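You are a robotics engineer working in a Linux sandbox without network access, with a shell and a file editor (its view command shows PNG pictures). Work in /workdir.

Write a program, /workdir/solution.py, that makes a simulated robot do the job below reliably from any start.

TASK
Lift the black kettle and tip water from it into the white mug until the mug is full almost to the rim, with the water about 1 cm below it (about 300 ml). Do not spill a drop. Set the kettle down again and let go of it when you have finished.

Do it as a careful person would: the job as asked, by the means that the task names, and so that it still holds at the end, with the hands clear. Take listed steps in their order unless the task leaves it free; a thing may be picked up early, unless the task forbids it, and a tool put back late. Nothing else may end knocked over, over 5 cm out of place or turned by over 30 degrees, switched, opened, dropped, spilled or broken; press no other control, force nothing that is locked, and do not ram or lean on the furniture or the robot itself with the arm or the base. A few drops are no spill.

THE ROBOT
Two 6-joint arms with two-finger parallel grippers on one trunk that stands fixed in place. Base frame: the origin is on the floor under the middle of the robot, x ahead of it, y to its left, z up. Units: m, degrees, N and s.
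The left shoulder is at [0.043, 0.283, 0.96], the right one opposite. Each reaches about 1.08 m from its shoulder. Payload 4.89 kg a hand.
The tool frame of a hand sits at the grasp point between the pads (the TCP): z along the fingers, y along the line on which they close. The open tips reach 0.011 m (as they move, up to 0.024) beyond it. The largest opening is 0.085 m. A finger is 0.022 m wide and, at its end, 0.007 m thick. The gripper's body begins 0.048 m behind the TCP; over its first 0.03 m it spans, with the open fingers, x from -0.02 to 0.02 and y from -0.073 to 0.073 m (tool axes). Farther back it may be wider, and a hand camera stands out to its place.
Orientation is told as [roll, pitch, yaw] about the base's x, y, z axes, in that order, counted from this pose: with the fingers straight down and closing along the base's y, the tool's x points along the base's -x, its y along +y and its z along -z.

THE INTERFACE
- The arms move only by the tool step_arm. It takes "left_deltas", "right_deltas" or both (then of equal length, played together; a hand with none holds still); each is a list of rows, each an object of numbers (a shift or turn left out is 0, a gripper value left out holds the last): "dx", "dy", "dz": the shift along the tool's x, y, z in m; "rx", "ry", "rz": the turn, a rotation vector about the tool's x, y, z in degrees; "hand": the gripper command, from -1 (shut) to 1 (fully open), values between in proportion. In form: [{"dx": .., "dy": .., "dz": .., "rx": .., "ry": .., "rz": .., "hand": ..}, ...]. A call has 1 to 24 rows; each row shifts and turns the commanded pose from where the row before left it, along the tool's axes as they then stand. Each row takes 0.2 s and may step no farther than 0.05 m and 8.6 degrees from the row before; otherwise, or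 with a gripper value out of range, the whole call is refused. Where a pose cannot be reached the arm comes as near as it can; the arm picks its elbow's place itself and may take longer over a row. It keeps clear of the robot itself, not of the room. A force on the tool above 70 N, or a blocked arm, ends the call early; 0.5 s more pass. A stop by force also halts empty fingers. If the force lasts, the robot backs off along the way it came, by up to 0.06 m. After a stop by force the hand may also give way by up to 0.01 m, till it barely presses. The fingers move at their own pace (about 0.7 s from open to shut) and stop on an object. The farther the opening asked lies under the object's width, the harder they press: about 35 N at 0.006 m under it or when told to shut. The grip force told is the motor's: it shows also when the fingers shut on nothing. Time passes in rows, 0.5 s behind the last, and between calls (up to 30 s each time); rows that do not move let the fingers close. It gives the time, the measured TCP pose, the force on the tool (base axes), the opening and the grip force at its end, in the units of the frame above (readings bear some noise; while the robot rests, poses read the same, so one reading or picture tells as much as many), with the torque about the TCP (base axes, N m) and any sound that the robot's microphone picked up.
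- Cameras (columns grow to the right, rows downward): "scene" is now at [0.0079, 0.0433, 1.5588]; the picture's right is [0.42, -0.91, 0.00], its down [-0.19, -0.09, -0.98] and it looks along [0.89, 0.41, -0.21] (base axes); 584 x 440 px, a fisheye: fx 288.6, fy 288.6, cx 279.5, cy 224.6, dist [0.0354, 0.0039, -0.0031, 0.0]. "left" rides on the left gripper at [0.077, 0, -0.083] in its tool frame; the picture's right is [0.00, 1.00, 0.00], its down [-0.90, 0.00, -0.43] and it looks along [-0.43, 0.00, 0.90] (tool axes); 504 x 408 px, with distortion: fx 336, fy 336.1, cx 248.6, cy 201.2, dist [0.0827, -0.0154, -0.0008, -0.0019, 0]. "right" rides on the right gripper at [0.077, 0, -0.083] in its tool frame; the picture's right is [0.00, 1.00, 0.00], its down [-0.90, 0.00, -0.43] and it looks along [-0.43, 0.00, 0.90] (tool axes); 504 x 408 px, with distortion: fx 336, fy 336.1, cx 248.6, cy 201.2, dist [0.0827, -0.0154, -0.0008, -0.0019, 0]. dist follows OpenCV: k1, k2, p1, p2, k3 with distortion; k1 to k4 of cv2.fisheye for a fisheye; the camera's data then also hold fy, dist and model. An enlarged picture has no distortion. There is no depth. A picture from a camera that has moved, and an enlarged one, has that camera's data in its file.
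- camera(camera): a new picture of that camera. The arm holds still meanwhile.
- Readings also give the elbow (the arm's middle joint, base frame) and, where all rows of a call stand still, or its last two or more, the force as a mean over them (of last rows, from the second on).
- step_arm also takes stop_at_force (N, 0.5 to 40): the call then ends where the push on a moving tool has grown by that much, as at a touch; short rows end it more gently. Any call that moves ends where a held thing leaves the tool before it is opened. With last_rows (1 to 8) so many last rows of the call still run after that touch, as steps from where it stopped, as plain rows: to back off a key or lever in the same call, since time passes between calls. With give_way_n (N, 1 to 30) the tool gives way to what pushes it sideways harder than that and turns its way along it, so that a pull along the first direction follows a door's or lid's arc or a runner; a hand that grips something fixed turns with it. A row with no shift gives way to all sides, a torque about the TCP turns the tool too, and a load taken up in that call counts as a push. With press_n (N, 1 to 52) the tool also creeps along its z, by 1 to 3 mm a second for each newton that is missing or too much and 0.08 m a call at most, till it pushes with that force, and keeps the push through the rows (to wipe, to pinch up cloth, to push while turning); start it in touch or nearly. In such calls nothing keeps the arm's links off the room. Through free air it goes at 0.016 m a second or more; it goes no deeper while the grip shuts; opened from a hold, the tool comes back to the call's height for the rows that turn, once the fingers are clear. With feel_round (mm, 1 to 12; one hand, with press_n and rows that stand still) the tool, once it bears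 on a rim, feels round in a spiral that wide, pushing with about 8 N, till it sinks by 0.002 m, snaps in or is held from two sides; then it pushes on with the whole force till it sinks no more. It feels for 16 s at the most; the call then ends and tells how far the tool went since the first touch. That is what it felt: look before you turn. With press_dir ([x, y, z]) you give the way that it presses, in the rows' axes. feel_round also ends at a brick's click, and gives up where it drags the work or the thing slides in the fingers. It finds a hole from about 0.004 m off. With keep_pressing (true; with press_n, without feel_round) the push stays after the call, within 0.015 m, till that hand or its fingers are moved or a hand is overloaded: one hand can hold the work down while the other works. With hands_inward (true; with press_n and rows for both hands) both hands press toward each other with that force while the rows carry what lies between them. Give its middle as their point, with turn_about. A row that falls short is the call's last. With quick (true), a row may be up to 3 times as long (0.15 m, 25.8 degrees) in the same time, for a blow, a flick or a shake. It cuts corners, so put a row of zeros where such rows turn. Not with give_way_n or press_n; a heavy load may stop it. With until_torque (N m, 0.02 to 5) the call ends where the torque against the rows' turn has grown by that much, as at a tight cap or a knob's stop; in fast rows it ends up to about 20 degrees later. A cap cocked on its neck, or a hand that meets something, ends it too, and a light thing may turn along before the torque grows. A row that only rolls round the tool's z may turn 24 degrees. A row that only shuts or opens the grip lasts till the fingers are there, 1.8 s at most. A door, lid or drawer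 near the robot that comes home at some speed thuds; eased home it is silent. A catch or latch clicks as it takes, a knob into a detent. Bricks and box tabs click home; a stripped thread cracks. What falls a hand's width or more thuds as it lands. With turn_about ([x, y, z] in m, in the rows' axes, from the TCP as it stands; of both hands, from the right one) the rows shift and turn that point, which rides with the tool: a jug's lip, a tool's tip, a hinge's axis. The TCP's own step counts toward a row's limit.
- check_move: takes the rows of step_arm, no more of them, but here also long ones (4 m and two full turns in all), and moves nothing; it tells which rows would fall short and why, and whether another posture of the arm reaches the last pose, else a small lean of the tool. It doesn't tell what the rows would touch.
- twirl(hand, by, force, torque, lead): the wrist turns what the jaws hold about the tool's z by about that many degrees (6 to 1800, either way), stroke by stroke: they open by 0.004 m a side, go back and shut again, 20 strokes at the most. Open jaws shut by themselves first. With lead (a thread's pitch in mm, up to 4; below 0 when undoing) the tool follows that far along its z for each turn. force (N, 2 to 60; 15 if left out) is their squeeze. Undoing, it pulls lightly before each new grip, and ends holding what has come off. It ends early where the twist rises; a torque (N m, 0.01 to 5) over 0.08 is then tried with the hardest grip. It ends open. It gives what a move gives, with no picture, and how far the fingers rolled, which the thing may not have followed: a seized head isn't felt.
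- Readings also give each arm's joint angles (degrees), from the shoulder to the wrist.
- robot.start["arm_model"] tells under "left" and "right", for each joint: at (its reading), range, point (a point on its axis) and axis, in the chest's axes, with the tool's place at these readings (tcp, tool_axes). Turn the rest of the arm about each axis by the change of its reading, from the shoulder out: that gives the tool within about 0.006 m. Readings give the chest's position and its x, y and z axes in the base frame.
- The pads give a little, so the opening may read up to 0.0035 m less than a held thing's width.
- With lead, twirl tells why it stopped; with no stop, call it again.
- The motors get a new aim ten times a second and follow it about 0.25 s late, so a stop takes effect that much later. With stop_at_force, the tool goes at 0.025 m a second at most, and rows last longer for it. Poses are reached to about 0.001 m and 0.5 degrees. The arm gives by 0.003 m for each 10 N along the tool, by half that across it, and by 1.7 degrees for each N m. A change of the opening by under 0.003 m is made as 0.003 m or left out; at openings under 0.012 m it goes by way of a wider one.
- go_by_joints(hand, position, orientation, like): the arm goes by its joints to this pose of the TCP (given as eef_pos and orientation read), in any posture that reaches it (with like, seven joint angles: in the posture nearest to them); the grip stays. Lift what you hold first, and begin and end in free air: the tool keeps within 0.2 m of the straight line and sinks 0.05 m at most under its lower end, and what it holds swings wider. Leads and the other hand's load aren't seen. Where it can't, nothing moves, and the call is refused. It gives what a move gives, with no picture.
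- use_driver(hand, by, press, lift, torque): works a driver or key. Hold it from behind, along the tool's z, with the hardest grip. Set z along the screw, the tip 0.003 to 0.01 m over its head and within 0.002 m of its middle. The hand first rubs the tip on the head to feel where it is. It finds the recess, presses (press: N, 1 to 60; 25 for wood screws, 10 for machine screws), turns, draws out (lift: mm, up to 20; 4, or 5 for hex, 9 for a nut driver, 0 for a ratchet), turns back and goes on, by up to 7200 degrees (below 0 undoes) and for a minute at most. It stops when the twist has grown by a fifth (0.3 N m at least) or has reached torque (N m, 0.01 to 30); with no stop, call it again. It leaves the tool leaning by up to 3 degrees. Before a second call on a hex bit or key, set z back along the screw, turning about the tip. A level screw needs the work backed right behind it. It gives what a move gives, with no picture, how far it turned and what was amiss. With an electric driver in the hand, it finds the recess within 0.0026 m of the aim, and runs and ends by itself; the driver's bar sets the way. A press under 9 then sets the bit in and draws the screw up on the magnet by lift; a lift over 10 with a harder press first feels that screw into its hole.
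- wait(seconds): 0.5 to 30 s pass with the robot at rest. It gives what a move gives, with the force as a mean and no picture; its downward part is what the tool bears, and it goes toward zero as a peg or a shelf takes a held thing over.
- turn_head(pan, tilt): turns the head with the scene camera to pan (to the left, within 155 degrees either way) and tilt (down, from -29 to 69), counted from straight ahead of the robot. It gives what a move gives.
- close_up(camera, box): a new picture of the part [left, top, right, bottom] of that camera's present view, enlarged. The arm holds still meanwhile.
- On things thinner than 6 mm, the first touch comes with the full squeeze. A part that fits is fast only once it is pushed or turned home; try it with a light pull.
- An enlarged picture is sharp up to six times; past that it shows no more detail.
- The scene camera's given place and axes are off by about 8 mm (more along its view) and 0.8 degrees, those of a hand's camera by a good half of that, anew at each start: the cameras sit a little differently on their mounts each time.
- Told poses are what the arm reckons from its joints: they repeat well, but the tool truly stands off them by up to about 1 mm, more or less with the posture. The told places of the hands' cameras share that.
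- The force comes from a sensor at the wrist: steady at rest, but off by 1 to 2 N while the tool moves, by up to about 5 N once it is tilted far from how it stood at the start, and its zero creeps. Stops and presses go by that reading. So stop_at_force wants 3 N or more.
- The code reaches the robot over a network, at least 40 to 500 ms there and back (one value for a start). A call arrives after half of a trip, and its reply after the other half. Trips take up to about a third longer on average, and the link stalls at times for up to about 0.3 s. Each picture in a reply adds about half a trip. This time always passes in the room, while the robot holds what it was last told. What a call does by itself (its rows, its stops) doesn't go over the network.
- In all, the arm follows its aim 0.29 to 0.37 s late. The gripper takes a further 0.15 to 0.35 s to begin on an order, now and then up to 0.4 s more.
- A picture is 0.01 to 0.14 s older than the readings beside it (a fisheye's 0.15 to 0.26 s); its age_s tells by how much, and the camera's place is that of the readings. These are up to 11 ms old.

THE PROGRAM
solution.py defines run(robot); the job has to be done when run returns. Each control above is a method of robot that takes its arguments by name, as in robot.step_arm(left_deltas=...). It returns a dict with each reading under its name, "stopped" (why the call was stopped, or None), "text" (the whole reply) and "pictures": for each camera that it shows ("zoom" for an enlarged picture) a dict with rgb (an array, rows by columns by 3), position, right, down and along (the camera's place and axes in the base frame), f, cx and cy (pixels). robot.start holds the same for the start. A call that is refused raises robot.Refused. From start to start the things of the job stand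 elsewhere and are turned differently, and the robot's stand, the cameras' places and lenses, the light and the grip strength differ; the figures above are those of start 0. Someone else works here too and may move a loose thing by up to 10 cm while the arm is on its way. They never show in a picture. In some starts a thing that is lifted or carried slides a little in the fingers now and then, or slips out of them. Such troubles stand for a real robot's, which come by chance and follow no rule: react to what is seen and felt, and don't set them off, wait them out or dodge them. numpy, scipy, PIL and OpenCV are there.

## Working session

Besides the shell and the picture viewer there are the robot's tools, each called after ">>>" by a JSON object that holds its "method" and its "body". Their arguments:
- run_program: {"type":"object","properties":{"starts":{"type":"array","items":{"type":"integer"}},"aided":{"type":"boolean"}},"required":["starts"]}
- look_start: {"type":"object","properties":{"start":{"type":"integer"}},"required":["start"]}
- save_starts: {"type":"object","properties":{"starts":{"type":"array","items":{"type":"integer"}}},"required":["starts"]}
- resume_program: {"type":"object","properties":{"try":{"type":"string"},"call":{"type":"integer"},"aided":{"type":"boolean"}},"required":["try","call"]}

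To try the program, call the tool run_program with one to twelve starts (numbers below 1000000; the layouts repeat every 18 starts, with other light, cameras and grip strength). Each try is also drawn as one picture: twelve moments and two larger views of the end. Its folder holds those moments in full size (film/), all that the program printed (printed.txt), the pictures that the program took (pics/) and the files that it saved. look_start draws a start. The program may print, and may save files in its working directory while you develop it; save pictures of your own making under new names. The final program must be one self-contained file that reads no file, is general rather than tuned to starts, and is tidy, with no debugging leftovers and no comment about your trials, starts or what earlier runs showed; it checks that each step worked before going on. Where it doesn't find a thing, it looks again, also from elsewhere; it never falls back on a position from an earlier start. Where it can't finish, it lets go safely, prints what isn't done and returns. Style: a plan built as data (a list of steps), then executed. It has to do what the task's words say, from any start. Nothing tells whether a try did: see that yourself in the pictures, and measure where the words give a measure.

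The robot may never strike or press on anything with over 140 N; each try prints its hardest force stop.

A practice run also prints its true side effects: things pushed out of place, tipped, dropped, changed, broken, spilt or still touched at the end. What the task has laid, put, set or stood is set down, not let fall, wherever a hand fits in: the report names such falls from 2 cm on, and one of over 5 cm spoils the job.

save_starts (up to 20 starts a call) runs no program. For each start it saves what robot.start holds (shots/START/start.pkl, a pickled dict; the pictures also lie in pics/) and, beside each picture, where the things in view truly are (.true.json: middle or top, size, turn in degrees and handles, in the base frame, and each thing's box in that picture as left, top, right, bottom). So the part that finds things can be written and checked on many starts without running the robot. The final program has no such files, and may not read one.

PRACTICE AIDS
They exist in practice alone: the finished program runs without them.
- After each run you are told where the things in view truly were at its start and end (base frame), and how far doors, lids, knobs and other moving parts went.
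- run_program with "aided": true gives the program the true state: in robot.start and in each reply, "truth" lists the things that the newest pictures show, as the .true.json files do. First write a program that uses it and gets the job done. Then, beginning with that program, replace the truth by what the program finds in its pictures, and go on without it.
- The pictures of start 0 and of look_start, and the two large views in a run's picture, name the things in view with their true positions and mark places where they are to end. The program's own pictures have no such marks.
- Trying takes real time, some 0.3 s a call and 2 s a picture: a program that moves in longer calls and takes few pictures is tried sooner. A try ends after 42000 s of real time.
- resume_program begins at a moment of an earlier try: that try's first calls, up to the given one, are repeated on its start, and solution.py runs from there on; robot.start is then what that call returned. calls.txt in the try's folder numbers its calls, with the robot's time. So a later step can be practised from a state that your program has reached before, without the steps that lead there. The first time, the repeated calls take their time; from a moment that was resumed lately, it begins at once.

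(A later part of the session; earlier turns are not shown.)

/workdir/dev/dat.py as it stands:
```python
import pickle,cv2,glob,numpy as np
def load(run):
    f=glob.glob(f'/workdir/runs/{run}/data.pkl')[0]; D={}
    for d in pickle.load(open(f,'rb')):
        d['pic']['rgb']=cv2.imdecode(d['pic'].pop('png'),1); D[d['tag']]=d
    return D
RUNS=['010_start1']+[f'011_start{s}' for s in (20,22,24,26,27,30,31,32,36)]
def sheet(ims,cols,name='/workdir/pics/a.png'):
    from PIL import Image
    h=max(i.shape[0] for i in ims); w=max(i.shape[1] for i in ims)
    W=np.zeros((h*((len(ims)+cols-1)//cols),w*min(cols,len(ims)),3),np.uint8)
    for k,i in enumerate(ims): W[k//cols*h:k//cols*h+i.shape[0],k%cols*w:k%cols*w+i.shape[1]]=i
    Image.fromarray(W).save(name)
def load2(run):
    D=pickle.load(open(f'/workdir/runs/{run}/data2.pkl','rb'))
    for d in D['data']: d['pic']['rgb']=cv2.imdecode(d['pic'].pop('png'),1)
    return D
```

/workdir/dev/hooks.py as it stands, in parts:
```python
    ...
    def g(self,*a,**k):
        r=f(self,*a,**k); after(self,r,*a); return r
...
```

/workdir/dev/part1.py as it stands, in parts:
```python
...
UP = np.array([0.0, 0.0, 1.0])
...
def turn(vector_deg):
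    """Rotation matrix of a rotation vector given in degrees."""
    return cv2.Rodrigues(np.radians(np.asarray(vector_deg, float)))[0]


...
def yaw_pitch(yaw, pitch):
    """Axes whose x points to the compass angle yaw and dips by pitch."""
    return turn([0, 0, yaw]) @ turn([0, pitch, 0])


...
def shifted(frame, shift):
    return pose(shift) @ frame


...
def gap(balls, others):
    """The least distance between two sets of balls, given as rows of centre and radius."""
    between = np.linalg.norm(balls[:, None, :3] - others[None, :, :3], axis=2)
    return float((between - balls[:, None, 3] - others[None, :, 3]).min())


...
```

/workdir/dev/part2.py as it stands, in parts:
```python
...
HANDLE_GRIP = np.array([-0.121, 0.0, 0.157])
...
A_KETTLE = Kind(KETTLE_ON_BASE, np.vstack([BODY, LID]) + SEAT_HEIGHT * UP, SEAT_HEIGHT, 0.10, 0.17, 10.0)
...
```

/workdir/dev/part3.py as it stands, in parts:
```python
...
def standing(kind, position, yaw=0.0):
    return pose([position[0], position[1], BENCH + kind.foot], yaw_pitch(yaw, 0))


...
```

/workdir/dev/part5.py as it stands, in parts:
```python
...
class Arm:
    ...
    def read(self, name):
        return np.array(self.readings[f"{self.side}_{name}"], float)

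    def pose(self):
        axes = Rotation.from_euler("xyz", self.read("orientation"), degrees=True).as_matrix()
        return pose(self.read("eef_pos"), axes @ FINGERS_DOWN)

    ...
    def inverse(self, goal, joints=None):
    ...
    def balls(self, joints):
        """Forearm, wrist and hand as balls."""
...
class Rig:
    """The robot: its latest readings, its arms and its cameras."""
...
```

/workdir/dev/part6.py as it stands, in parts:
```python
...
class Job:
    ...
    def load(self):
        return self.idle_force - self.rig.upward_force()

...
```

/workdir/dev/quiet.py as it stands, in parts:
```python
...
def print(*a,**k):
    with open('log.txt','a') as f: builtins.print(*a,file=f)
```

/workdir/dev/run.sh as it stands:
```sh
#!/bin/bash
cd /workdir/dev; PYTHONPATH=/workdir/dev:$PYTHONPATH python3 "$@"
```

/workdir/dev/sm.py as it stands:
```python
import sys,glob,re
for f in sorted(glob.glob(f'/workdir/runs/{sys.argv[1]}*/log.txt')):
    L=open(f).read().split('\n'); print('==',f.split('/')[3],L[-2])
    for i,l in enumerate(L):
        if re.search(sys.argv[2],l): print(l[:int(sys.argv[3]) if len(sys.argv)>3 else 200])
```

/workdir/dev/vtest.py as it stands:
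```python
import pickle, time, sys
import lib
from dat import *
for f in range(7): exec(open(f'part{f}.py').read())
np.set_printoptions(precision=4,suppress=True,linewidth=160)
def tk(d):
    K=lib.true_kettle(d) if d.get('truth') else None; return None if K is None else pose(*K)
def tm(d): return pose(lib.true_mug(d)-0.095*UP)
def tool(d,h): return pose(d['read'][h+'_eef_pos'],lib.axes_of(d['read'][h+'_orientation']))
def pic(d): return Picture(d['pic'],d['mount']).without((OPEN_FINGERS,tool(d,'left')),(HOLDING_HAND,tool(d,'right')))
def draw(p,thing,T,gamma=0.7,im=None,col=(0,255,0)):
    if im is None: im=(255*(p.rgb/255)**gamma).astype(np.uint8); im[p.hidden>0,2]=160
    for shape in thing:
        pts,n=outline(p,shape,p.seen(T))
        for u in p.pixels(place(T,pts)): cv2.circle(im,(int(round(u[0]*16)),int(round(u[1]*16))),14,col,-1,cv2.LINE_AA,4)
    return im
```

>>> {"method": "run_program", "body": {"starts": [102,109,112,113,114,115,116,117,120,127], "aided": true}}

```text
start 102: the program ran to its end; ended at 170 s after 101 calls; force stops 0; side effects: none; picture: runs/015_start102/film.png
truly, at the start (base frame, m): kettle middle [1.03, 0.077, 0.994], turned -90.0 degrees; mug middle [0.688, 0.048, 0.927], turned -153.0 degrees; microwave power dial middle [0.62, 0.397, 1.074], turned to 180.0 degrees (shut 0.0, open 180.0); microwave timer dial middle [0.62, 0.397, 0.977], turned to -0.0 degrees (shut 0.0, open 300.0)
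truly, at the end (base frame, m): kettle middle [1.034, 0.077, 0.994], turned -89.0 degrees; mug middle [0.688, 0.048, 0.927], turned -153.0 degrees; microwave power dial middle [0.62, 0.397, 1.074], turned to 180.0 degrees (shut 0.0, open 180.0); microwave timer dial middle [0.62, 0.397, 0.977], turned to -0.0 degrees (shut 0.0, open 300.0)
truly, parts that move: microwave power dial turns from 0 (shut) to 180 (open) degrees: 180 at the start, 180 to 180 on the way, 180 at the end; microwave timer dial turns from 0 (shut) to 300 (open) degrees: -0 at the start, -0 to -0 on the way, -0 at the end; kettle switch turns from 0 (shut) to 14 (open) degrees: 0 at the start, 0 to 0 on the way, 0 at the end; kettle lid turns from 0 (shut) to 82 (open) degrees: -0 at the start, -0 to -0 on the way, -0 at the end; microwave turntable turns from 0 (shut) to 90 (open) degrees: 0 at the start, 0 to 0 on the way, 0 at the end; microwave door turns from 0 (shut) to 100 (open) degrees: 0 at the start, 0 to 0 on the way, 0 at the end
Could not set the kettle on its base: the check failed
Could not set the kettle on its base: the check failed
Could not set the kettle on its base: the check failed
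Not done: set the kettle on its base

start 109: the program ran to its end; ended at 194 s after 103 calls; force stops 0; side effects: none; picture: runs/015_start109/film.png
truly, at the start (base frame, m): kettle middle [1.03, 0.077, 0.994], turned -90.0 degrees; mug middle [0.792, 0.141, 0.927], turned 17.0 degrees; microwave power dial middle [0.62, 0.397, 1.074], turned to 180.0 degrees (shut 0.0, open 180.0); microwave timer dial middle [0.62, 0.397, 0.977], turned to -0.0 degrees (shut 0.0, open 300.0)
truly, at the end (base frame, m): kettle middle [1.024, 0.05, 1.001], turned -86.0 degrees; mug middle [0.792, 0.141, 0.927], turned 17.0 degrees; microwave power dial middle [0.62, 0.397, 1.074], turned to 180.0 degrees (shut 0.0, open 180.0); microwave timer dial middle [0.62, 0.397, 0.977], turned to -0.0 degrees (shut 0.0, open 300.0)
truly, parts that move: microwave power dial turns from 0 (shut) to 180 (open) degrees: 180 at the start, 180 to 180 on the way, 180 at the end; microwave timer dial turns from 0 (shut) to 300 (open) degrees: -0 at the start, -0 to -0 on the way, -0 at the end; kettle lid turns from 0 (shut) to 82 (open) degrees: -0 at the start, -0 to -0 on the way, -0 at the end; microwave door turns from 0 (shut) to 100 (open) degrees: 0 at the start, 0 to 0 on the way, 0 at the end; kettle switch turns from 0 (shut) to 14 (open) degrees: 0 at the start, 0 to 0 on the way, 0 at the end; microwave turntable turns from 0 (shut) to 90 (open) degrees: 0 at the start, 0 to 0 on the way, 0 at the end
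Could not set the kettle on its base: the check failed
Could not set the kettle on its base: the check failed
Could not set the kettle on its base: the kettle was not seen in the hand
Not done: set the kettle on its base

start 112: the program ran to its end; ended at 125 s after 81 calls; force stops 0; side effects: none; picture: runs/015_start112/film.png
truly, at the start (base frame, m): kettle middle [0.98, 0.027, 0.994], turned -90.0 degrees; mug middle [0.671, 0.091, 0.927], turned 48.0 degrees; microwave power dial middle [0.57, 0.347, 1.074], turned to 180.0 degrees (shut 0.0, open 180.0); mug middle [0.72, -0.237, 0.927], turned 80.0 degrees; mug middle [0.76, -0.107, 0.927], turned 40.0 degrees; microwave timer dial middle [0.57, 0.347, 0.977], turned to -0.0 degrees (shut 0.0, open 300.0)
truly, at the end (base frame, m): kettle middle [0.98, 0.028, 0.994], turned -90.0 degrees; mug middle [0.671, 0.091, 0.927], turned 48.0 degrees; microwave power dial middle [0.57, 0.347, 1.074], turned to 180.0 degrees (shut 0.0, open 180.0); microwave timer dial middle [0.57, 0.347, 0.977], turned to -0.0 degrees (shut 0.0, open 300.0); microwave door middle [0.598, 0.576, 1.021], turned to 0.0 degrees (shut 0.0, open 100.0)
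truly, parts that move: microwave power dial turns from 0 (shut) to 180 (open) degrees: 180 at the start, 180 to 180 on the way, 180 at the end; microwave timer dial turns from 0 (shut) to 300 (open) degrees: -0 at the start, -0 to -0 on the way, -0 at the end; microwave door turns from 0 (shut) to 100 (open) degrees: 0 at the start, 0 to 0 on the way, 0 at the end; kettle lid turns from 0 (shut) to 82 (open) degrees: -0 at the start, -0 to -0 on the way, -0 at the end; kettle switch turns from 0 (shut) to 14 (open) degrees: 0 at the start, 0 to 0 on the way, 0 at the end; microwave turntable turns from 0 (shut) to 90 (open) degrees: 0 at the start, 0 to 0 on the way, 0 at the end; worktop joint sample loose half slides from 0 (shut) to 6 (open) mm: -0 at the start, -0 to -0 on the way, -0 at the end
Done: the water stands 0 mm under the rim.

start 113: the program ran to its end; ended at 164 s after 79 calls; force stops 0; side effects: none; picture: runs/015_start113/film.png
truly, at the start (base frame, m): kettle middle [1.03, -0.023, 0.994], turned -90.0 degrees; mug middle [0.733, 0.034, 0.927], turned 39.0 degrees; microwave power dial middle [0.62, 0.296, 1.074], turned to 180.0 degrees (shut 0.0, open 180.0); microwave timer dial middle [0.62, 0.296, 0.977], turned to -0.0 degrees (shut 0.0, open 300.0)
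truly, at the end (base frame, m): kettle middle [1.029, -0.023, 0.994], turned -90.0 degrees; mug middle [0.733, 0.034, 0.927], turned 39.0 degrees; microwave power dial middle [0.62, 0.296, 1.074], turned to 180.0 degrees (shut 0.0, open 180.0); microwave door middle [0.648, 0.526, 1.021], turned to 0.0 degrees (shut 0.0, open 100.0); microwave timer dial middle [0.62, 0.296, 0.977], turned to -0.0 degrees (shut 0.0, open 300.0)
truly, parts that move: microwave power dial turns from 0 (shut) to 180 (open) degrees: 180 at the start, 180 to 180 on the way, 180 at the end; microwave timer dial turns from 0 (shut) to 300 (open) degrees: -0 at the start, -0 to -0 on the way, -0 at the end; microwave door turns from 0 (shut) to 100 (open) degrees: 0 at the start, 0 to 0 on the way, 0 at the end; kettle lid turns from 0 (shut) to 82 (open) degrees: -0 at the start, -0 to -0 on the way, -0 at the end; kettle switch turns from 0 (shut) to 14 (open) degrees: 0 at the start, 0 to 0 on the way, 0 at the end; microwave turntable turns from 0 (shut) to 90 (open) degrees: 0 at the start, 0 to 0 on the way, 0 at the end
Done: the water stands 0 mm under the rim.

start 114: the program ran to its end; ended at 135 s after 79 calls; force stops 0; side effects: none; picture: runs/015_start114/film.png
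truly, at the start (base frame, m): kettle middle [0.98, 0.027, 0.994], turned -90.0 degrees; mug middle [0.823, -0.024, 0.927], turned -74.0 degrees; microwave power dial middle [0.57, 0.347, 1.074], turned to 180.0 degrees (shut 0.0, open 180.0); microwave timer dial middle [0.57, 0.347, 0.977], turned to -0.0 degrees (shut 0.0, open 300.0)
truly, at the end (base frame, m): kettle middle [0.98, 0.028, 0.994], turned -89.0 degrees; mug middle [0.823, -0.024, 0.927], turned -74.0 degrees; microwave power dial middle [0.57, 0.347, 1.074], turned to 180.0 degrees (shut 0.0, open 180.0); microwave timer dial middle [0.57, 0.347, 0.977], turned to -0.0 degrees (shut 0.0, open 300.0); microwave door middle [0.598, 0.576, 1.021], turned to 0.0 degrees (shut 0.0, open 100.0)
truly, parts that move: microwave power dial turns from 0 (shut) to 180 (open) degrees: 180 at the start, 180 to 180 on the way, 180 at the end; microwave timer dial turns from 0 (shut) to 300 (open) degrees: -0 at the start, -0 to -0 on the way, -0 at the end; microwave door turns from 0 (shut) to 100 (open) degrees: 0 at the start, 0 to 0 on the way, 0 at the end; kettle lid turns from 0 (shut) to 82 (open) degrees: -0 at the start, -0 to -0 on the way, -0 at the end; kettle switch turns from 0 (shut) to 14 (open) degrees: 0 at the start, 0 to 0 on the way, 0 at the end; microwave turntable turns from 0 (shut) to 90 (open) degrees: 0 at the start, 0 to 0 on the way, 0 at the end
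Done: the water stands 0 mm under the rim.

start 115: the program ran to its end; ended at 136 s after 79 calls; force stops 0; side effects: none; picture: runs/015_start115/film.png
truly, at the start (base frame, m): kettle middle [0.98, 0.027, 0.994], turned -90.0 degrees; mug middle [0.714, 0.131, 0.927], turned 165.0 degrees; microwave power dial middle [0.57, 0.347, 1.074], turned to 180.0 degrees (shut 0.0, open 180.0); microwave timer dial middle [0.57, 0.347, 0.977], turned to -0.0 degrees (shut 0.0, open 300.0)
truly, at the end (base frame, m): kettle middle [0.981, 0.029, 0.994], turned -90.0 degrees; mug middle [0.714, 0.131, 0.927], turned 165.0 degrees; microwave power dial middle [0.57, 0.347, 1.074], turned to 180.0 degrees (shut 0.0, open 180.0); microwave timer dial middle [0.57, 0.347, 0.977], turned to -0.0 degrees (shut 0.0, open 300.0); microwave door middle [0.598, 0.576, 1.021], turned to 0.0 degrees (shut 0.0, open 100.0)
truly, parts that move: microwave power dial turns from 0 (shut) to 180 (open) degrees: 180 at the start, 180 to 180 on the way, 180 at the end; microwave timer dial turns from 0 (shut) to 300 (open) degrees: -0 at the start, -0 to -0 on the way, -0 at the end; microwave door turns from 0 (shut) to 100 (open) degrees: 0 at the start, 0 to 0 on the way, 0 at the end; kettle lid turns from 0 (shut) to 82 (open) degrees: -0 at the start, -0 to -0 on the way, -0 at the end; kettle switch turns from 0 (shut) to 14 (open) degrees: 0 at the start, 0 to 0 on the way, 0 at the end; worktop joint sample loose half slides from 0 (shut) to 6 (open) mm: -0 at the start, -0 to -0 on the way, -0 at the end
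Done: the water stands 0 mm under the rim.

start 116: the program ran to its end; ended at 137 s after 84 calls; force stops 0; side effects: none; picture: runs/015_start116/film.png
truly, at the start (base frame, m): kettle middle [0.98, 0.027, 0.994], turned -90.0 degrees; mug middle [0.651, 0.0, 0.927], turned -32.0 degrees; microwave power dial middle [0.57, 0.347, 1.074], turned to 180.0 degrees (shut 0.0, open 180.0); microwave timer dial middle [0.57, 0.347, 0.977], turned to -0.0 degrees (shut 0.0, open 300.0)
truly, at the end (base frame, m): kettle middle [0.978, 0.03, 0.994], turned -90.0 degrees; mug middle [0.651, 0.0, 0.927], turned -32.0 degrees; microwave power dial middle [0.57, 0.347, 1.074], turned to 180.0 degrees (shut 0.0, open 180.0); microwave timer dial middle [0.57, 0.347, 0.977], turned to -0.0 degrees (shut 0.0, open 300.0); microwave door middle [0.598, 0.576, 1.021], turned to 0.0 degrees (shut 0.0, open 100.0)
truly, parts that move: microwave power dial turns from 0 (shut) to 180 (open) degrees: 180 at the start, 180 to 180 on the way, 180 at the end; microwave timer dial turns from 0 (shut) to 300 (open) degrees: -0 at the start, -0 to -0 on the way, -0 at the end; microwave door turns from 0 (shut) to 100 (open) degrees: 0 at the start, 0 to 0 on the way, 0 at the end; kettle switch turns from 0 (shut) to 14 (open) degrees: 0 at the start, 0 to 0 on the way, 0 at the end; kettle lid turns from 0 (shut) to 82 (open) degrees: -0 at the start, -0 to -0 on the way, -0 at the end
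Done: the water stands 0 mm under the rim.

start 117: the program ran to its end; ended at 137 s after 79 calls; force stops 0; side effects: none; picture: runs/015_start117/film.png
truly, at the start (base frame, m): kettle middle [0.98, 0.077, 0.994], turned -90.0 degrees; mug middle [0.728, 0.058, 0.927], turned 133.0 degrees; microwave power dial middle [0.57, 0.397, 1.074], turned to 180.0 degrees (shut 0.0, open 180.0); microwave timer dial middle [0.57, 0.397, 0.977], turned to -0.0 degrees (shut 0.0, open 300.0); mug middle [0.677, -0.24, 0.927], turned 40.0 degrees; mug middle [0.636, -0.37, 0.927], turned 80.0 degrees; microwave door middle [0.598, 0.626, 1.021], turned to 0.0 degrees (shut 0.0, open 100.0)
truly, at the end (base frame, m): kettle middle [0.977, 0.078, 0.994], turned -90.0 degrees; mug middle [0.728, 0.058, 0.927], turned 133.0 degrees; microwave power dial middle [0.57, 0.397, 1.074], turned to 180.0 degrees (shut 0.0, open 180.0); microwave timer dial middle [0.57, 0.397, 0.977], turned to -0.0 degrees (shut 0.0, open 300.0); microwave door middle [0.598, 0.626, 1.021], turned to 0.0 degrees (shut 0.0, open 100.0)
truly, parts that move: microwave power dial turns from 0 (shut) to 180 (open) degrees: 180 at the start, 180 to 180 on the way, 180 at the end; microwave timer dial turns from 0 (shut) to 300 (open) degrees: -0 at the start, -0 to -0 on the way, -0 at the end; microwave door turns from 0 (shut) to 100 (open) degrees: 0 at the start, 0 to 0 on the way, 0 at the end; kettle lid turns from 0 (shut) to 82 (open) degrees: -0 at the start, -0 to -0 on the way, -0 at the end; kettle switch turns from 0 (shut) to 14 (open) degrees: 0 at the start, 0 to 0 on the way, 0 at the end; microwave turntable turns from 0 (shut) to 90 (open) degrees: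 0 at the start, 0 to 0 on the way, 0 at the end
Done: the water stands 0 mm under the rim.

start 120: the program ran to its end; ended at 154 s after 90 calls; force stops 0; side effects: none; picture: runs/015_start120/film.png
truly, at the start (base frame, m): kettle middle [1.03, 0.077, 0.994], turned -90.0 degrees; mug middle [0.688, 0.048, 0.927], turned -153.0 degrees; microwave power dial middle [0.62, 0.397, 1.074], turned to 180.0 degrees (shut 0.0, open 180.0); microwave timer dial middle [0.62, 0.397, 0.977], turned to -0.0 degrees (shut 0.0, open 300.0); microwave door middle [0.648, 0.626, 1.021], turned to 0.0 degrees (shut 0.0, open 100.0)
truly, at the end (base frame, m): kettle middle [1.033, 0.076, 0.994], turned -87.0 degrees; mug middle [0.688, 0.048, 0.927], turned -153.0 degrees; microwave power dial middle [0.62, 0.397, 1.074], turned to 180.0 degrees (shut 0.0, open 180.0); microwave timer dial middle [0.62, 0.397, 0.977], turned to -0.0 degrees (shut 0.0, open 300.0)
truly, parts that move: microwave power dial turns from 0 (shut) to 180 (open) degrees: 180 at the start, 180 to 180 on the way, 180 at the end; microwave timer dial turns from 0 (shut) to 300 (open) degrees: -0 at the start, -0 to -0 on the way, -0 at the end; microwave door turns from 0 (shut) to 100 (open) degrees: 0 at the start, 0 to 0 on the way, 0 at the end; kettle switch turns from 0 (shut) to 14 (open) degrees: 0 at the start, 0 to 0 on the way, 0 at the end; kettle lid turns from 0 (shut) to 82 (open) degrees: -0 at the start, -0 to -0 on the way, -0 at the end; microwave turntable turns from 0 (shut) to 90 (open) degrees: 0 at the start, 0 to 0 on the way, 0 at the end
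Could not set the kettle on its base: the check failed
Done: the water stands 0 mm under the rim.

start 127: the program ran to its end; ended at 162 s after 91 calls; force stops 0; side effects: none; picture: runs/015_start127/film.png
truly, at the start (base frame, m): kettle middle [1.03, 0.077, 0.994], turned -90.0 degrees; mug middle [0.792, 0.141, 0.927], turned 17.0 degrees; microwave power dial middle [0.62, 0.397, 1.074], turned to 180.0 degrees (shut 0.0, open 180.0); microwave timer dial middle [0.62, 0.397, 0.977], turned to -0.0 degrees (shut 0.0, open 300.0)
truly, at the end (base frame, m): kettle middle [1.017, 0.076, 0.994], turned -105.0 degrees; mug middle [0.792, 0.141, 0.927], turned 17.0 degrees; kettle lid middle [1.025, 0.103, 1.095], turned to -0.0 degrees (shut 0.0, open 82.0); kettle switch middle [0.918, 0.079, 0.918], turned to 0.0 degrees (shut 0.0, open 14.0); microwave power dial middle [0.62, 0.397, 1.074], turned to 180.0 degrees (shut 0.0, open 180.0); kettle base middle [1.03, 0.108, 0.891], turned -90.0 degrees; microwave timer dial middle [0.62, 0.397, 0.977], turned to -0.0 degrees (shut 0.0, open 300.0); mug middle [0.856, -0.24, 0.927], turned 40.0 degrees
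truly, parts that move: microwave power dial turns from 0 (shut) to 180 (open) degrees: 180 at the start, 180 to 180 on the way, 180 at the end; microwave timer dial turns from 0 (shut) to 300 (open) degrees: -0 at the start, -0 to -0 on the way, -0 at the end; microwave door turns from 0 (shut) to 100 (open) degrees: 0 at the start, 0 to 0 on the way, 0 at the end; kettle lid turns from 0 (shut) to 82 (open) degrees: -0 at the start, -0 to -0 on the way, -0 at the end; kettle switch turns from 0 (shut) to 14 (open) degrees: 0 at the start, 0 to 0 on the way, 0 at the end; microwave turntable turns from 0 (shut) to 90 (open) degrees: 0 at the start, 0 to 0 on the way, 0 at the end
Could not set the kettle on its base: the kettle did not arrive: it fell short
Could not set the kettle on its base: the kettle did not arrive: it fell short
Could not set the kettle on its base: the kettle did not arrive: it fell short
Could not let go of the kettle: the right arm did not arrive: it fell short
Could not let go of the kettle: the right arm did not arrive: it fell short
Could not let go of the kettle: the kettle hangs on a finger
Could not take the hands clear: the hand is still at the handle
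Could not take the hands clear: the hand is still at the handle
Could not take the hands clear: the hand is still at the handle
Not done: set the kettle on its base; let go of the kettle; take the hands clear
```

```bash
cd /workdir; for s in 102 109 127; do echo == $s; sed -n '/STEP take back/,$p' runs/015_start$s/log.txt | sed -e 's/ lip \[[^]]*\]//g' | grep -v support | cut -c1-210 | head -32; done; python3 dev/sm.py 015_start11 'load|felt' 120 | head -40
```

```text
== 102
STEP take back 80.5
   camera move refused [0.7603 0.1794 1.2102]
   watch foot [0.9887 0.1042 1.0144] y73.7 t2.1 r3.4 | true foot [0.9889 0.1041 1.0138] y74.2 t2.0 r3.6 w 0.0273 30.4
STEP set down 102.5
   inspect 0.01 (165, 39, 0.5) (array([1.029 , 0.1079]), -0.0)
   watch foot [1.0128 0.1055 0.9528] y75.2 t1.1 r3.5 | true foot [1.0127 0.1055 0.9525] y75.3 t1.2 r3.5 w 0.0276 30.6
   watch foot [1.0285 0.1059 0.9143] y75.1 t0.7 r3.3 | true foot [1.0279 0.1061 0.9146] y75.2 t0.7 r3.5 w 0.0276 30.5
   follow right stopped in row 12 (right hand): the force on the tool changed by as much as was asked; the commanded pose now  goal [ 0.9991 -0.0098  1.0194] at [ 0.9989 -0.0099  1.0432] [ 23.6  74.1  17.7 150.
   felt True F [  1.3  -2.2 -17.2] -4.11 joints [ 23.6  74.1  17.7 150.3 123.8  24.9]
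   watch foot [1.0365 0.1094 0.8983] y73.8 t-1.1 r1.7 | true foot [1.0357 0.1095 0.8986] y73.8 t-1.1 r1.8 w 0.0273 30.4
   base [1.029  0.1079]
STEP set down 118.1
   watch foot [1.0149 0.1054 0.9543] y85.1 t1.5 r3.9 | true foot [1.0149 0.1063 0.9545] y85.5 t1.2 r4.0 w 0.0276 31.1
   watch foot [1.0294 0.1056 0.9143] y74.4 t1.1 r3.9 | true foot [1.0284 0.1055 0.9146] y74.5 t1.1 r4.0 w 0.028 30.4
   follow right stopped in row 13 (right hand): the force on the tool changed by as much as was asked; the commanded pose now  goal [ 0.9984 -0.0101  1.019 ] at [ 0.9976 -0.0095  1.0428] [ 23.8  74.   17.7 149.
   felt True F [  1.5  -1.3 -13.2] -4.11 joints [ 23.8  74.   17.7 149.6 124.2  25.8]
   watch foot [1.0374 0.1095 0.8984] y72.8 t-1.2 r1.7 | true foot [1.0361 0.1097 0.8987] y72.9 t-1.3 r1.9 w 0.0273 30.8
   base [1.029  0.1079]
STEP set down 127.5
   watch foot [1.013  0.1026 0.9514] y85.5 t2.2 r4.0 | true foot [1.013  0.103  0.9515] y85.7 t2.1 r4.1 w 0.028 30.8
   watch foot [1.0309 0.1051 0.9134] y74.2 t0.8 r3.8 | true foot [1.0304 0.1053 0.9136] y74.3 t0.8 r3.8 w 0.028 30.7
   watch foot [1.0288 0.1055 0.9136] y74.9 t0.7 r3.6 | true foot [1.0283 0.1055 0.9139] y74.9 t0.7 r3.7 w 0.028 30.8
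   watch foot [1.0298 0.1055 0.9137] y74.5 t0.7 r3.8 | true foot [1.0293 0.106  0.914 ] y74.7 t0.6 r3.8 w 0.028 30.6
   follow right stopped in row 11 (right hand): the force on the tool changed by as much as was asked; the commanded pose now  goal [ 0.9993 -0.0104  1.018 ] at [ 0.9995 -0.0101  1.0429] [ 23.6  74.3  17.1 149.
   felt True F [  0.3  -1.2 -15.4] -4.11 joints [ 23.6  74.3  17.1 149.5 123.8  26.5]
   watch foot [1.0369 0.1094 0.8989] y73.2 t-1.2 r2.4 | true foot [1.0359 0.1098 0.8994] y73.4 t-1.3 r2.4 w 0.0273 31.0
   base [1.029  0.1079]
STEP let go 140.7
   follow right stopped in row 20 (right hand): the force on the tool changed by as much as was asked; the commanded pose now  goal [ 1.0269 -0.0146  1.0329] at [ 1.0258 -0.0138  1.0421] [ 19.2  71.3  24.  158.
   felt True F [ -0.3  -1.4 -13.9] -4.11 joints [ 19.2  71.3  24.  158.  106.2  14.3]
   load 0.28
STEP withdraw 162.4
== 109
STEP take back 98.3
   watch foot [1.0025 0.0959 1.0106] y72.3 t5.9 r8.3 | true foot [1.0021 0.0951 1.0105] y71.9 t6.0 r8.4 w 0.0312 22.6
STEP set down 120.8
   inspect 0.01 (165, 39, 0.5) (array([1.0294, 0.1083]), -0.0)
   watch foot [1.0278 0.103  0.9532] y85.7 t2.1 r9.2 | true foot [1.0269 0.1029 0.9528] y85.7 t2.1 r9.3 w 0.0319 22.8
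   watch foot [1.0301 0.1052 0.9137] y89.7 t1.0 r9.6 | true foot [1.0283 0.106  0.9138] y90.0 t0.8 r9.8 w 0.0323 23.0
   watch foot [1.029  0.1078 0.9152] y90.0 t0.2 r9.6 | true foot [1.0276 0.1084 0.9152] y90.0 t0.1 r9.8 w 0.0323 23.1
   follow right stopped in row 7 (right hand): the force on the tool changed by as much as was asked; the commanded pose now l goal [ 1.0465 -0.0142  1.0129] at [ 1.0462 -0.0148  1.0458] [ 14.1  71.7  23.3 159.
   felt True F [  0.9   1.9 -11.8] 0.24 joints [ 14.1  71.7  23.3 159.6  85.6  18.5]
   watch foot [1.0356 0.1109 0.9064] y88.2 t-0.9 r8.4 | true foot [1.0342 0.1115 0.9066] y88.3 t-1.2 r8.4 w 0.0323 23.4
   base [1.0294 0.1083]
STEP set down 140.3
   watch foot [1.0214 0.1016 0.9501] y86.4 t3.5 r10.5 | true foot [1.0211 0.1019 0.9496] y86.4 t3.4 r10.5 w 0.0337 22.2
   watch foot [1.0391 0.105  0.9151] y81.0 t3.7 r15.4 | true foot [1.0372 0.1053 0.9149] y81.2 t3.8 r15.6 w 0.0328 22.5
   watch foot [1.0393 0.1069 0.9135] y81.4 t0.1 r14.7 | true foot [1.0375 0.1078 0.9131] y81.7 t-0.1 r14.9 w 0.0328 23.2
   watch foot [1.0386 0.1083 0.912 ] y84.4 t0.2 r13.4 | true foot [1.0371 0.1084 0.9117] y84.5 t0.2 r13.5 w 0.0328 22.7
   follow right stopped in row 5 (right hand): the force on the tool changed by as much as was asked; the commanded pose now l goal [ 1.0467 -0.0192  1.0118] at [ 1.0466 -0.0188  1.0488] [  9.7  72.6  22.6 160.
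   felt True F [ 0.8  0.5 -8. ] 0.24 joints [  9.7  72.6  22.6 160.3  66.8  16.4]
   watch foot [1.0381 0.1107 0.9102] y84.7 t-0.6 r11.7 | true foot [1.0365 0.1109 0.9099] y84.7 t-0.7 r11.9 w 0.0328 22.3
   base [1.0294 0.1083]
STEP set down 156.0
   TROUBLE the kettle was not seen in the hand
STEP let go 167.8
   follow right stopped in row 4 (right hand): the force on the tool changed by as much as was asked; the commanded pose now l goal [ 1.0427 -0.0193  1.0659] at [ 1.0403 -0.0183  1.0978] [  9.5  70.1  19.4 152.
   follow right stopped in row 5 (right hand): the force on the tool changed by as much as was asked; the commanded pose now l goal [ 1.0403 -0.0183  1.0578] at [ 1.0403 -0.0184  1.0977] [  9.5  70.   19.5 152.
   felt True F [ 0.8  1.6 -2.9] 0.24 joints [  9.5  70.   19.5 152.7  65.4  13.6]
   load -0.77
STEP withdraw 185.4
END 193.6
== 127
STEP take back 85.1
   camera move refused [0.7584 0.1786 1.2102]
   watch foot [0.9809 0.1135 1.0191] y76.0 t-1.2 r3.7 | true foot [0.9836 0.1146 1.0186] y76.1 t-1.5 r3.8 w 0.0248 41.3
STEP set down 105.3
   inspect 0.01 (165, 39, 0.5) (array([1.027 , 0.1069]), -0.0)
   watch foot [1.0094 0.1091 0.9555] y74.8 t-0.8 r3.5 | true foot [1.0109 0.1102 0.9557] y75.0 t-0.8 r3.7 w 0.0248 41.3
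   follow right it fell short goal [ 0.9946 -0.0061  1.0678] at [ 0.9798 -0.0069  1.0988] [ 25.4  73.9   9.3 138.2 129.7  21.7]
   TROUBLE the kettle did not arrive: it fell short
STEP set down 117.9
   watch foot [1.0094 0.1069 0.9557] y75.0 t-0.1 r3.1 | true foot [1.0116 0.1077 0.9554] y74.9 t0.1 r3.2 w 0.0248 41.8
   follow right it fell short goal [ 0.9942 -0.0061  1.0681] at [ 0.9796 -0.0074  1.1006] [ 25.4  74.    9.  138.  129.8  21.3]
   TROUBLE the kettle did not arrive: it fell short
STEP set down 121.0
   watch foot [1.0089 0.1069 0.9568] y75.0 t-0.1 r3.1 | true foot [1.0112 0.1073 0.9567] y74.8 t0.2 r3.1 w 0.0248 42.3
   follow right it fell short goal [ 0.9945 -0.006   1.0676] at [ 0.9793 -0.0071  1.1013] [ 25.4  74.    8.8 137.8 129.8  21.4]
   TROUBLE the kettle did not arrive: it fell short
STEP let go 124.1
   follow right it fell short goal [ 0.9905 -0.006   1.0776] at [ 0.9819 -0.008   1.0908] [ 25.3  74.7   9.2 139.3 130.   20.8]
   follow right stopped in row 6 (right hand): the force on the tool changed by as much as was asked; the commanded pose now l goal [ 0.9819 -0.008   1.0108] at [ 0.9819 -0.0067  1.0473] [ 25.3  73.4  18.7 148.
   felt True F [ 2.   0.6 -9.9] 0.02 joints [ 25.3  73.4  18.7 148.3 129.6  21.3]
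   load -0.05
   follow right it fell short goal [0.8305 0.0485 1.1486] at [0.9015 0.0228 1.0909] [ 29.7  58.7  40.9 152.8 133.4  24.3]
   TROUBLE the right arm did not arrive: it fell short
STEP let go 143.7
   load 0.23
   follow right it fell short goal [0.7492 0.0784 1.1931] at [0.771  0.0684 1.1712] [ 38.2  44.2  54.4 143.9 141.8  33.1]
   TROUBLE the right arm did not arrive: it fell short
STEP let go 153.7
   load 11.95
   TROUBLE the kettle hangs on a finger
STEP withdraw 158.5
   TROUBLE the hand is still at the handle
== 015_start112 END 125.5
   load 14.35
   felt True F [ -0.7   0.9 -11.4] -1.94 joints [ 19.8  58.8  49.1 169.4 114.8  20.3]
   load -0.34
== 015_start113 END 163.6
   load 13.73
   felt True F [-1.2  2.4 -6.9] 2.38 joints [ 15.6  63.2  39.4 163.9 112.6   9.2]
   load 0.44
== 015_start114 END 134.8
   load 14.02
   felt True F [-0.7 -4.  -9.8] 0.42 joints [ 19.1  58.5  49.1 169.4 112.8  16.4]
   load -0.18
== 015_start115 END 135.9
   load 14.39
   felt True F [  0.8   0.5 -10.3] 0.0 joints [ 19.5  58.6  49.1 169.4 114.3  16.3]
   load 0.49
== 015_start116 END 136.9
   load 14.28
   felt True F [  2.    0.8 -16.5] -5.37 joints [ 21.2  60.   44.8 162.6 120.6  15.9]
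   load -0.62
== 015_start117 END 136.4
   load 13.74
   felt True F [  0.8   1.4 -11.2] -2.0 joints [ 23.2  62.6  40.4 163.  118.2  13.4]
   load -0.40
```

```bash
cd /workdir/dev; cat > /tmp/c.py <<'E'
exec(open('vtest.py').read())
import pickle
st=pickle.load(open('/workdir/shots/12/start.pkl','rb'))
class R: start=st
rig=Rig(R); A=rig.right; A.low[2]=1
q0=np.array([16.9,70,25,155,96.9,2.1])
def el(T):
    q=A.inverse(T,q0)
    if q is None:
        for b in np.arange(.001,.04,.001):
            if A.inverse(shifted(T,[-b,0,0]),q0) is not None: return '-%2.0fmm'%(b*1000)
        return ' far '
    return '%5.1f'%q[2]
for ky in (0.108,0.058):
  K=pose([1.03,ky,0.896],yaw_pitch(90,0)); print('y',ky,'rows dip, cols swing 0,3,5,7,10,15,20,30')
  for dip in(15,20,25,30,35):
    o=[]
    for swing in(0,3,5,7,10,15,20,30):
        axes = yaw_pitch(swing - 90, dip)[:, [2, 1, 0]] * [-1, 1, 1]
        o.append(el(K @ pose(HANDLE_GRIP + 0.005 * axes[:, 2], axes)))
    print(dip,*o)
for run in('014_start102','014_start109','015_start120','014_start100'):
    D=load2(run); d=[d for d in D['data'] if d['step']=='lift'][1]; H=np.linalg.inv(tool(d,'right'))@tk(d); B=d['base']
    print(run,'cols yaw 80..110; rows dip')
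    for dip in(20,24,28):
        o=[]
        for yaw in range(80,111,5):
            K=shifted(standing(A_KETTLE,B[:2,3],yaw),0.0*UP); T=K@np.linalg.inv(H); dd=np.degrees(np.arcsin(-T[2,2]))
            K=K@pose(axes=turn([dip-dd,0,0])); o.append(el(K@np.linalg.inv(H)))
        print(dip,'roll %.1f'%(dip-dd),*o)
E
./run.sh /tmp/c.py; grep -h "^   mug .*kettle" ../runs/01[45]*/log.txt | awk 'NR%2==0' | sed -e 's/.*foot \[//' | awk '{printf "%.2f,%.3f ",$1,$2}'
```

```text
y 0.108 rows dip, cols swing 0,3,5,7,10,15,20,30
15  15.6  20.0  22.3  24.2  26.4  29.0  30.4  30.0
20  16.7  20.7  22.8  24.7  26.8  29.1  30.4  30.2
25  15.3  19.5  21.5  23.2  25.3  27.7  29.2  28.9
30  10.4  15.7  17.9  19.8  22.0  24.6  26.1  25.9
35 - 4mm   5.7  10.0  12.9  16.1  19.2  20.8  20.7
y 0.058 rows dip, cols swing 0,3,5,7,10,15,20,30
15  31.2  33.5  34.8  35.8  37.2  38.7  39.3  38.3
20  31.7  33.8  35.0  36.0  37.3  38.7  39.3  38.4
25  30.9  32.9  34.1  35.1  36.2  37.6  38.2  37.4
30  28.5  30.6  31.7  32.7  34.0  35.3  35.9  35.2
35  24.5  26.6  27.9  28.9  30.2  31.6  32.2  31.5
014_start102 cols yaw 80..110; rows dip
20 roll -0.3  24.3  25.6  25.6  24.2  21.1  15.2 - 2mm
24 roll 3.7  18.1  18.8  17.9  14.9   7.9 - 6mm -15mm
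28 roll 7.7   3.9   2.4 - 3mm - 7mm -13mm -21mm -31mm
014_start109 cols yaw 80..110; rows dip
20 roll 0.7  25.1  26.0  25.5  23.5  19.6  12.1 - 6mm
24 roll 4.7  19.1  19.2  17.7  13.8   2.4 - 9mm -19mm
28 roll 8.7   6.9   4.3 - 3mm - 8mm -15mm -23mm -34mm
015_start120 cols yaw 80..110; rows dip
20 roll -2.9  25.9  27.9  28.6  28.1  26.2  22.5  16.1
24 roll 1.1  20.4  21.9  22.0  20.8  17.6  10.6 - 5mm
28 roll 5.1  10.1  11.6  10.2   4.9 - 5mm -12mm -20mm
014_start100 cols yaw 80..110; rows dip
20 roll -6.4  36.0  38.0  39.2  39.5  38.8  37.2  34.4
24 roll -2.4  32.0  33.7  34.5  34.4  33.3  31.3  27.8
28 roll 1.6  26.4  27.8  28.2  27.7  25.8  22.6  17.5
1.03,0.059 0.98,0.058 1.03,0.107 1.03,0.008 0.98,0.108 0.98,0.009 0.98,0.059 0.98,0.008 0.98,0.108 1.03,0.108 1.03,0.060 0.98,0.058 1.03,0.107 1.03,0.108 0.98,0.058 1.03,0.008 0.98,0.056 0.98,0.058 0.98,0.059 0.98,0.107 1.03,0.108 1.03,0.106 
```

```bash
cd /workdir; cat > solution.py <<'E'
def run(robot):
    print(robot.start["text"][:900])
E
```

```text
(no output)
```

>>> {"method": "resume_program", "body": {"try": "014_start102", "call": 68, "aided": true}}

```text
start 102: the program ran to its end; ended at 105 s after 0 calls; force stops 0; side effects: mug2 is still touched; kettle is still touched; picture: runs/016_start102/film.png
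truly, at the start (base frame, m): kettle middle [1.03, 0.077, 0.994], turned -90.0 degrees; mug middle [0.688, 0.048, 0.927], turned -153.0 degrees; microwave power dial middle [0.62, 0.397, 1.074], turned to 180.0 degrees (shut 0.0, open 180.0); microwave timer dial middle [0.62, 0.397, 0.977], turned to -0.0 degrees (shut 0.0, open 300.0)
truly, at the end (base frame, m): kettle middle [1.028, 0.077, 1.02], turned -82.0 degrees; mug middle [0.688, 0.048, 0.927], turned -153.0 degrees; kettle lid middle [1.027, 0.105, 1.12], turned to -0.0 degrees (shut 0.0, open 82.0); kettle switch middle [0.934, 0.039, 0.947], turned to 0.0 degrees (shut 0.0, open 14.0); kettle plug middle [1.218, -0.08, 1.02], turned -90.0 degrees; kettle base middle [1.03, 0.108, 0.891], turned -90.0 degrees; kettle base cord middle [1.177, -0.018, 0.903]; microwave power dial middle [0.62, 0.397, 1.074], turned to 180.0 degrees (shut 0.0, open 180.0); mug middle [0.809, -0.199, 0.928], turned 40.0 degrees; microwave timer dial middle [0.62, 0.397, 0.977], turned to -0.0 degrees (shut 0.0, open 300.0); microwave plug middle [1.218, 0.29, 1.02], turned -90.0 degrees; tea tin middle [1.162, -0.099, 1.416], turned -92.0 degrees; microwave cord middle [1.126, 0.343, 0.903]; worktop joint sample middle [0.93, -0.403, 0.906], turned -90.0 degrees; tea tin middle [1.171, -0.235, 1.416], turned -94.0 degrees; lid middle [1.162, -0.099, 1.467], turned -92.0 degrees
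truly, parts that move: microwave power dial turns from 0 (shut) to 180 (open) degrees: 180 at the start, 180 to 180 on the way, 180 at the end; microwave timer dial turns from 0 (shut) to 300 (open) degrees: -0 at the start, -0 to -0 on the way, -0 at the end; kettle switch turns from 0 (shut) to 14 (open) degrees: 0 at the start, 0 to 0 on the way, 0 at the end; kettle lid turns from 0 (shut) to 82 (open) degrees: -0 at the start, -0 to -0 on the way, -0 at the end; microwave turntable turns from 0 (shut) to 90 (open) degrees: 0 at the start, 0 to 0 on the way, 0 at the end; microwave door turns from 0 (shut) to 100 (open) degrees: 0 at the start, 0 to 0 on the way, 0 at the end
t: 104.7
left_eef_pos: [0.7597, 0.1807, 1.2107]
left_orientation: [-0.1, -34.6, -14.8]
left_ft_force: [0.1, 0.1, 0.1]
left_torque: [-0.04, -0.01, -0.01]
left_gripper_width: 0.0851
left_grip_force: 0.1
left_joint angles: [6.9, 15.4, 0.0, 76.9, 126.7, 85.5, -6.5]
left_elbow: [0.171, 0.3989, 1.3699]
right_eef_pos: [1.0357, -0.0132, 1.0675]
right_orientation: [29.1, -73.4, -23.6]
right_ft_force: [1.2, -2.7, -19.2]
right_torque: [-1.24, -0.83, 0.47]
right_gripper_width: 0.0287
right_grip_force: 31.1
right_joint angles: [17.8, 74.1, 0.0, 22.5, 171.9, 101.0, 11.1]
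right_elbow: [0.4469, -0.288, 1.076]
right joints allow a turn about the tool's z of: [160.0, -180.0]
the right forearm leant on something, up to 19 N
chest position: [-0.0001, 0.0, 0.9599]
chest axes: [[1.0, 0.0, 0.0], [0.0, 1.0, -0.0002], [0.0, 0.0002, 1.0]]
head pan, tilt: [-3.1, 35.9]
```

>>> {"method": "resume_program", "body": {"try": "014_start102", "call": 72, "aided": true}}

```text
start 102: the program ran to its end; ended at 110 s after 0 calls; force stops 0; side effects: kettle is still touched; picture: runs/017_start102/film.png
truly, at the start (base frame, m): kettle middle [1.03, 0.077, 0.994], turned -90.0 degrees; mug middle [0.688, 0.048, 0.927], turned -153.0 degrees; microwave power dial middle [0.62, 0.397, 1.074], turned to 180.0 degrees (shut 0.0, open 180.0); microwave timer dial middle [0.62, 0.397, 0.977], turned to -0.0 degrees (shut 0.0, open 300.0)
truly, at the end (base frame, m): kettle middle [1.033, 0.076, 1.04], turned -83.0 degrees; mug middle [0.688, 0.048, 0.927], turned -153.0 degrees; kettle lid middle [1.032, 0.106, 1.14], turned to -0.0 degrees (shut 0.0, open 82.0); kettle switch middle [0.939, 0.039, 0.967], turned to 0.0 degrees (shut 0.0, open 14.0); kettle plug middle [1.218, -0.08, 1.02], turned -90.0 degrees; kettle base cord middle [1.177, -0.018, 0.903]; kettle base middle [1.03, 0.108, 0.891], turned -90.0 degrees; microwave power dial middle [0.62, 0.397, 1.074], turned to 180.0 degrees (shut 0.0, open 180.0); microwave timer dial middle [0.62, 0.397, 0.977], turned to -0.0 degrees (shut 0.0, open 300.0); mug middle [0.809, -0.2, 0.927], turned 40.0 degrees; tea tin middle [1.162, -0.099, 1.416], turned -92.0 degrees; microwave plug middle [1.218, 0.29, 1.02], turned -90.0 degrees; lid middle [1.162, -0.099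, 1.467], turned -92.0 degrees; tea tin middle [1.171, -0.235, 1.416], turned -94.0 degrees; microwave cord middle [1.126, 0.343, 0.903]; worktop joint sample middle [0.93, -0.403, 0.906], turned -90.0 degrees
truly, parts that move: microwave power dial turns from 0 (shut) to 180 (open) degrees: 180 at the start, 180 to 180 on the way, 180 at the end; microwave timer dial turns from 0 (shut) to 300 (open) degrees: -0 at the start, -0 to -0 on the way, -0 at the end; kettle lid turns from 0 (shut) to 82 (open) degrees: -0 at the start, -0 to -0 on the way, -0 at the end; kettle switch turns from 0 (shut) to 14 (open) degrees: 0 at the start, 0 to 0 on the way, 0 at the end
t: 110.1
left_eef_pos: [0.7597, 0.1802, 1.2106]
left_orientation: [-0.1, -34.6, -14.8]
left_ft_force: [0.1, 0.0, 0.5]
left_torque: [-0.02, 0.03, 0.0]
left_gripper_width: 0.0851
left_grip_force: 0.1
left_joint angles: [7.0, 15.4, 0.0, 77.0, 126.7, 85.5, -6.5]
left_elbow: [0.171, 0.3989, 1.3699]
right_eef_pos: [1.0387, -0.0139, 1.0886]
right_orientation: [30.9, -73.5, -26.7]
right_ft_force: [1.6, -1.8, -18.5]
right_torque: [-1.3, -0.7, 0.32]
right_gripper_width: 0.029
right_grip_force: 31.1
right_joint angles: [18.1, 75.1, 0.0, 17.6, 168.3, 102.5, 11.8]
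right_elbow: [0.4479, -0.286, 1.069]
right joints allow a turn about the tool's z of: [160.0, -180.0]
the right forearm leant on something, up to 57 N
chest position: [0.0003, -0.0001, 0.9599]
chest axes: [[1.0, 0.0, -0.0005], [0.0, 1.0, -0.0001], [0.0005, 0.0001, 1.0]]
head pan, tilt: [-3.1, 35.9]
hardest press of base, trunk or arm so far
```

```bash
cd /workdir/dev
cat > /tmp/c.py <<'E'
exec(open('vtest.py').read())
import pickle
st=pickle.load(open('/workdir/shots/12/start.pkl','rb'))
class R: start=st
rig=Rig(R); A=rig.right; L=rig.left
D=load2('015_start127'); d=[d for d in D['data'] if d['step']=='set down'][-1]
ql=np.array(d['read']['left_joint angles'])[L.used]; print(d['read']['left_eef_pos'])
for q in ([25.4,73.9,9.3,138.2,129.7,21.7],[29.7,58.7,40.9,152.8,133.4,24.3],[38.2,44.2,54.4,143.9,141.8,33.1]): print(gap(A.balls(np.array(q)),L.balls(ql)))
import glob
for r in sorted(glob.glob('../runs/01[45]_*')):
    D=load2(r.split('/')[-1]); g={}
    for d in D['data']:
        x=gap(A.balls(np.array(d['read']['right_joint angles'])[A.used]),L.balls(np.array(d['read']['left_joint angles'])[L.used])); g[d['step']]=round(min(g.get(d['step'],1),x),3)
    print(r[-12:],list(g.values())[2:])
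print(list(g)[2:])
E
./run.sh /tmp/c.py
```

```text
[0.758, 0.1791, 1.2089]
-0.0016101157241426717
-0.004755599887485792
-0.019504930624920435
014_start100 [0.084, 0.096, 0.175, 0.084, 0.112, 0.186, 0.093, 0.086]
014_start101 [0.082, 0.095, 0.074, 0.081, 0.106, 0.183, 0.092, 0.087]
014_start102 [0.133, 0.133, 0.211, 0.14, 0.165, 0.196, 0.12, 0.124]
014_start103 [0.08, 0.094, 0.095, 0.093, 0.108, 0.187, 0.103, 0.082]
014_start104 [0.084, 0.095, 0.044, 0.187, 0.167, 0.169, 0.097, 0.069]
014_start105 [0.083, 0.095, 0.208, 0.083, 0.109, 0.189, 0.097, 0.089]
014_start106 [0.082, 0.097, 0.165, 0.096, 0.104, 0.183, 0.111, 0.083]
014_start107 [0.081, 0.097, 0.151, 0.082, 0.11, 0.188, 0.1, 0.092]
014_start108 [0.083, 0.094, 0.065, 0.079, 0.101, 0.181, 0.095, 0.076]
014_start109 [0.134, 0.137, 0.195, 0.133, 0.148, 0.201, 0.13, 0.132]
014_start110 [0.084, 0.096, 0.142, 0.1, 0.116, 0.175, 0.093, 0.075]
014_start111 [0.082, 0.096, 0.137, 0.197, 0.165, 0.169, 0.096, 0.062]
015_start102 [0.11, 0.034, 0.12, 0.082, 0.104, 0.206, 0.143, 0.017]
015_start109 [0.133, 0.079, 0.136, 0.135, 0.156, 0.206, 0.063, 0.071]
015_start112 [0.083, 0.077, 0.205, 0.147, 0.164, 0.182, 0.067, 0.057]
015_start113 [0.08, 0.076, 0.189, 0.061, 0.078, 0.176, 0.074, 0.051]
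015_start114 [0.082, 0.076, 0.037, 0.081, 0.111, 0.185, 0.069, 0.063]
015_start115 [0.083, 0.078, 0.17, 0.083, 0.111, 0.19, 0.069, 0.062]
015_start116 [0.083, 0.079, 0.179, 0.234, 0.159, 0.162, 0.073, 0.038]
015_start117 [0.084, 0.079, 0.096, 0.08, 0.103, 0.181, 0.071, 0.053]
015_start120 [0.108, 0.038, 0.123, 0.131, 0.145, 0.175, 0.02, 0.03]
015_start127 [0.108, 0.019, 0.077, 0.097, 0.118, 0.199, 0.138, -0.005]
['take', 'lift', 'choose', 'bring', 'aim', 'pour', 'take back', 'set down']
```

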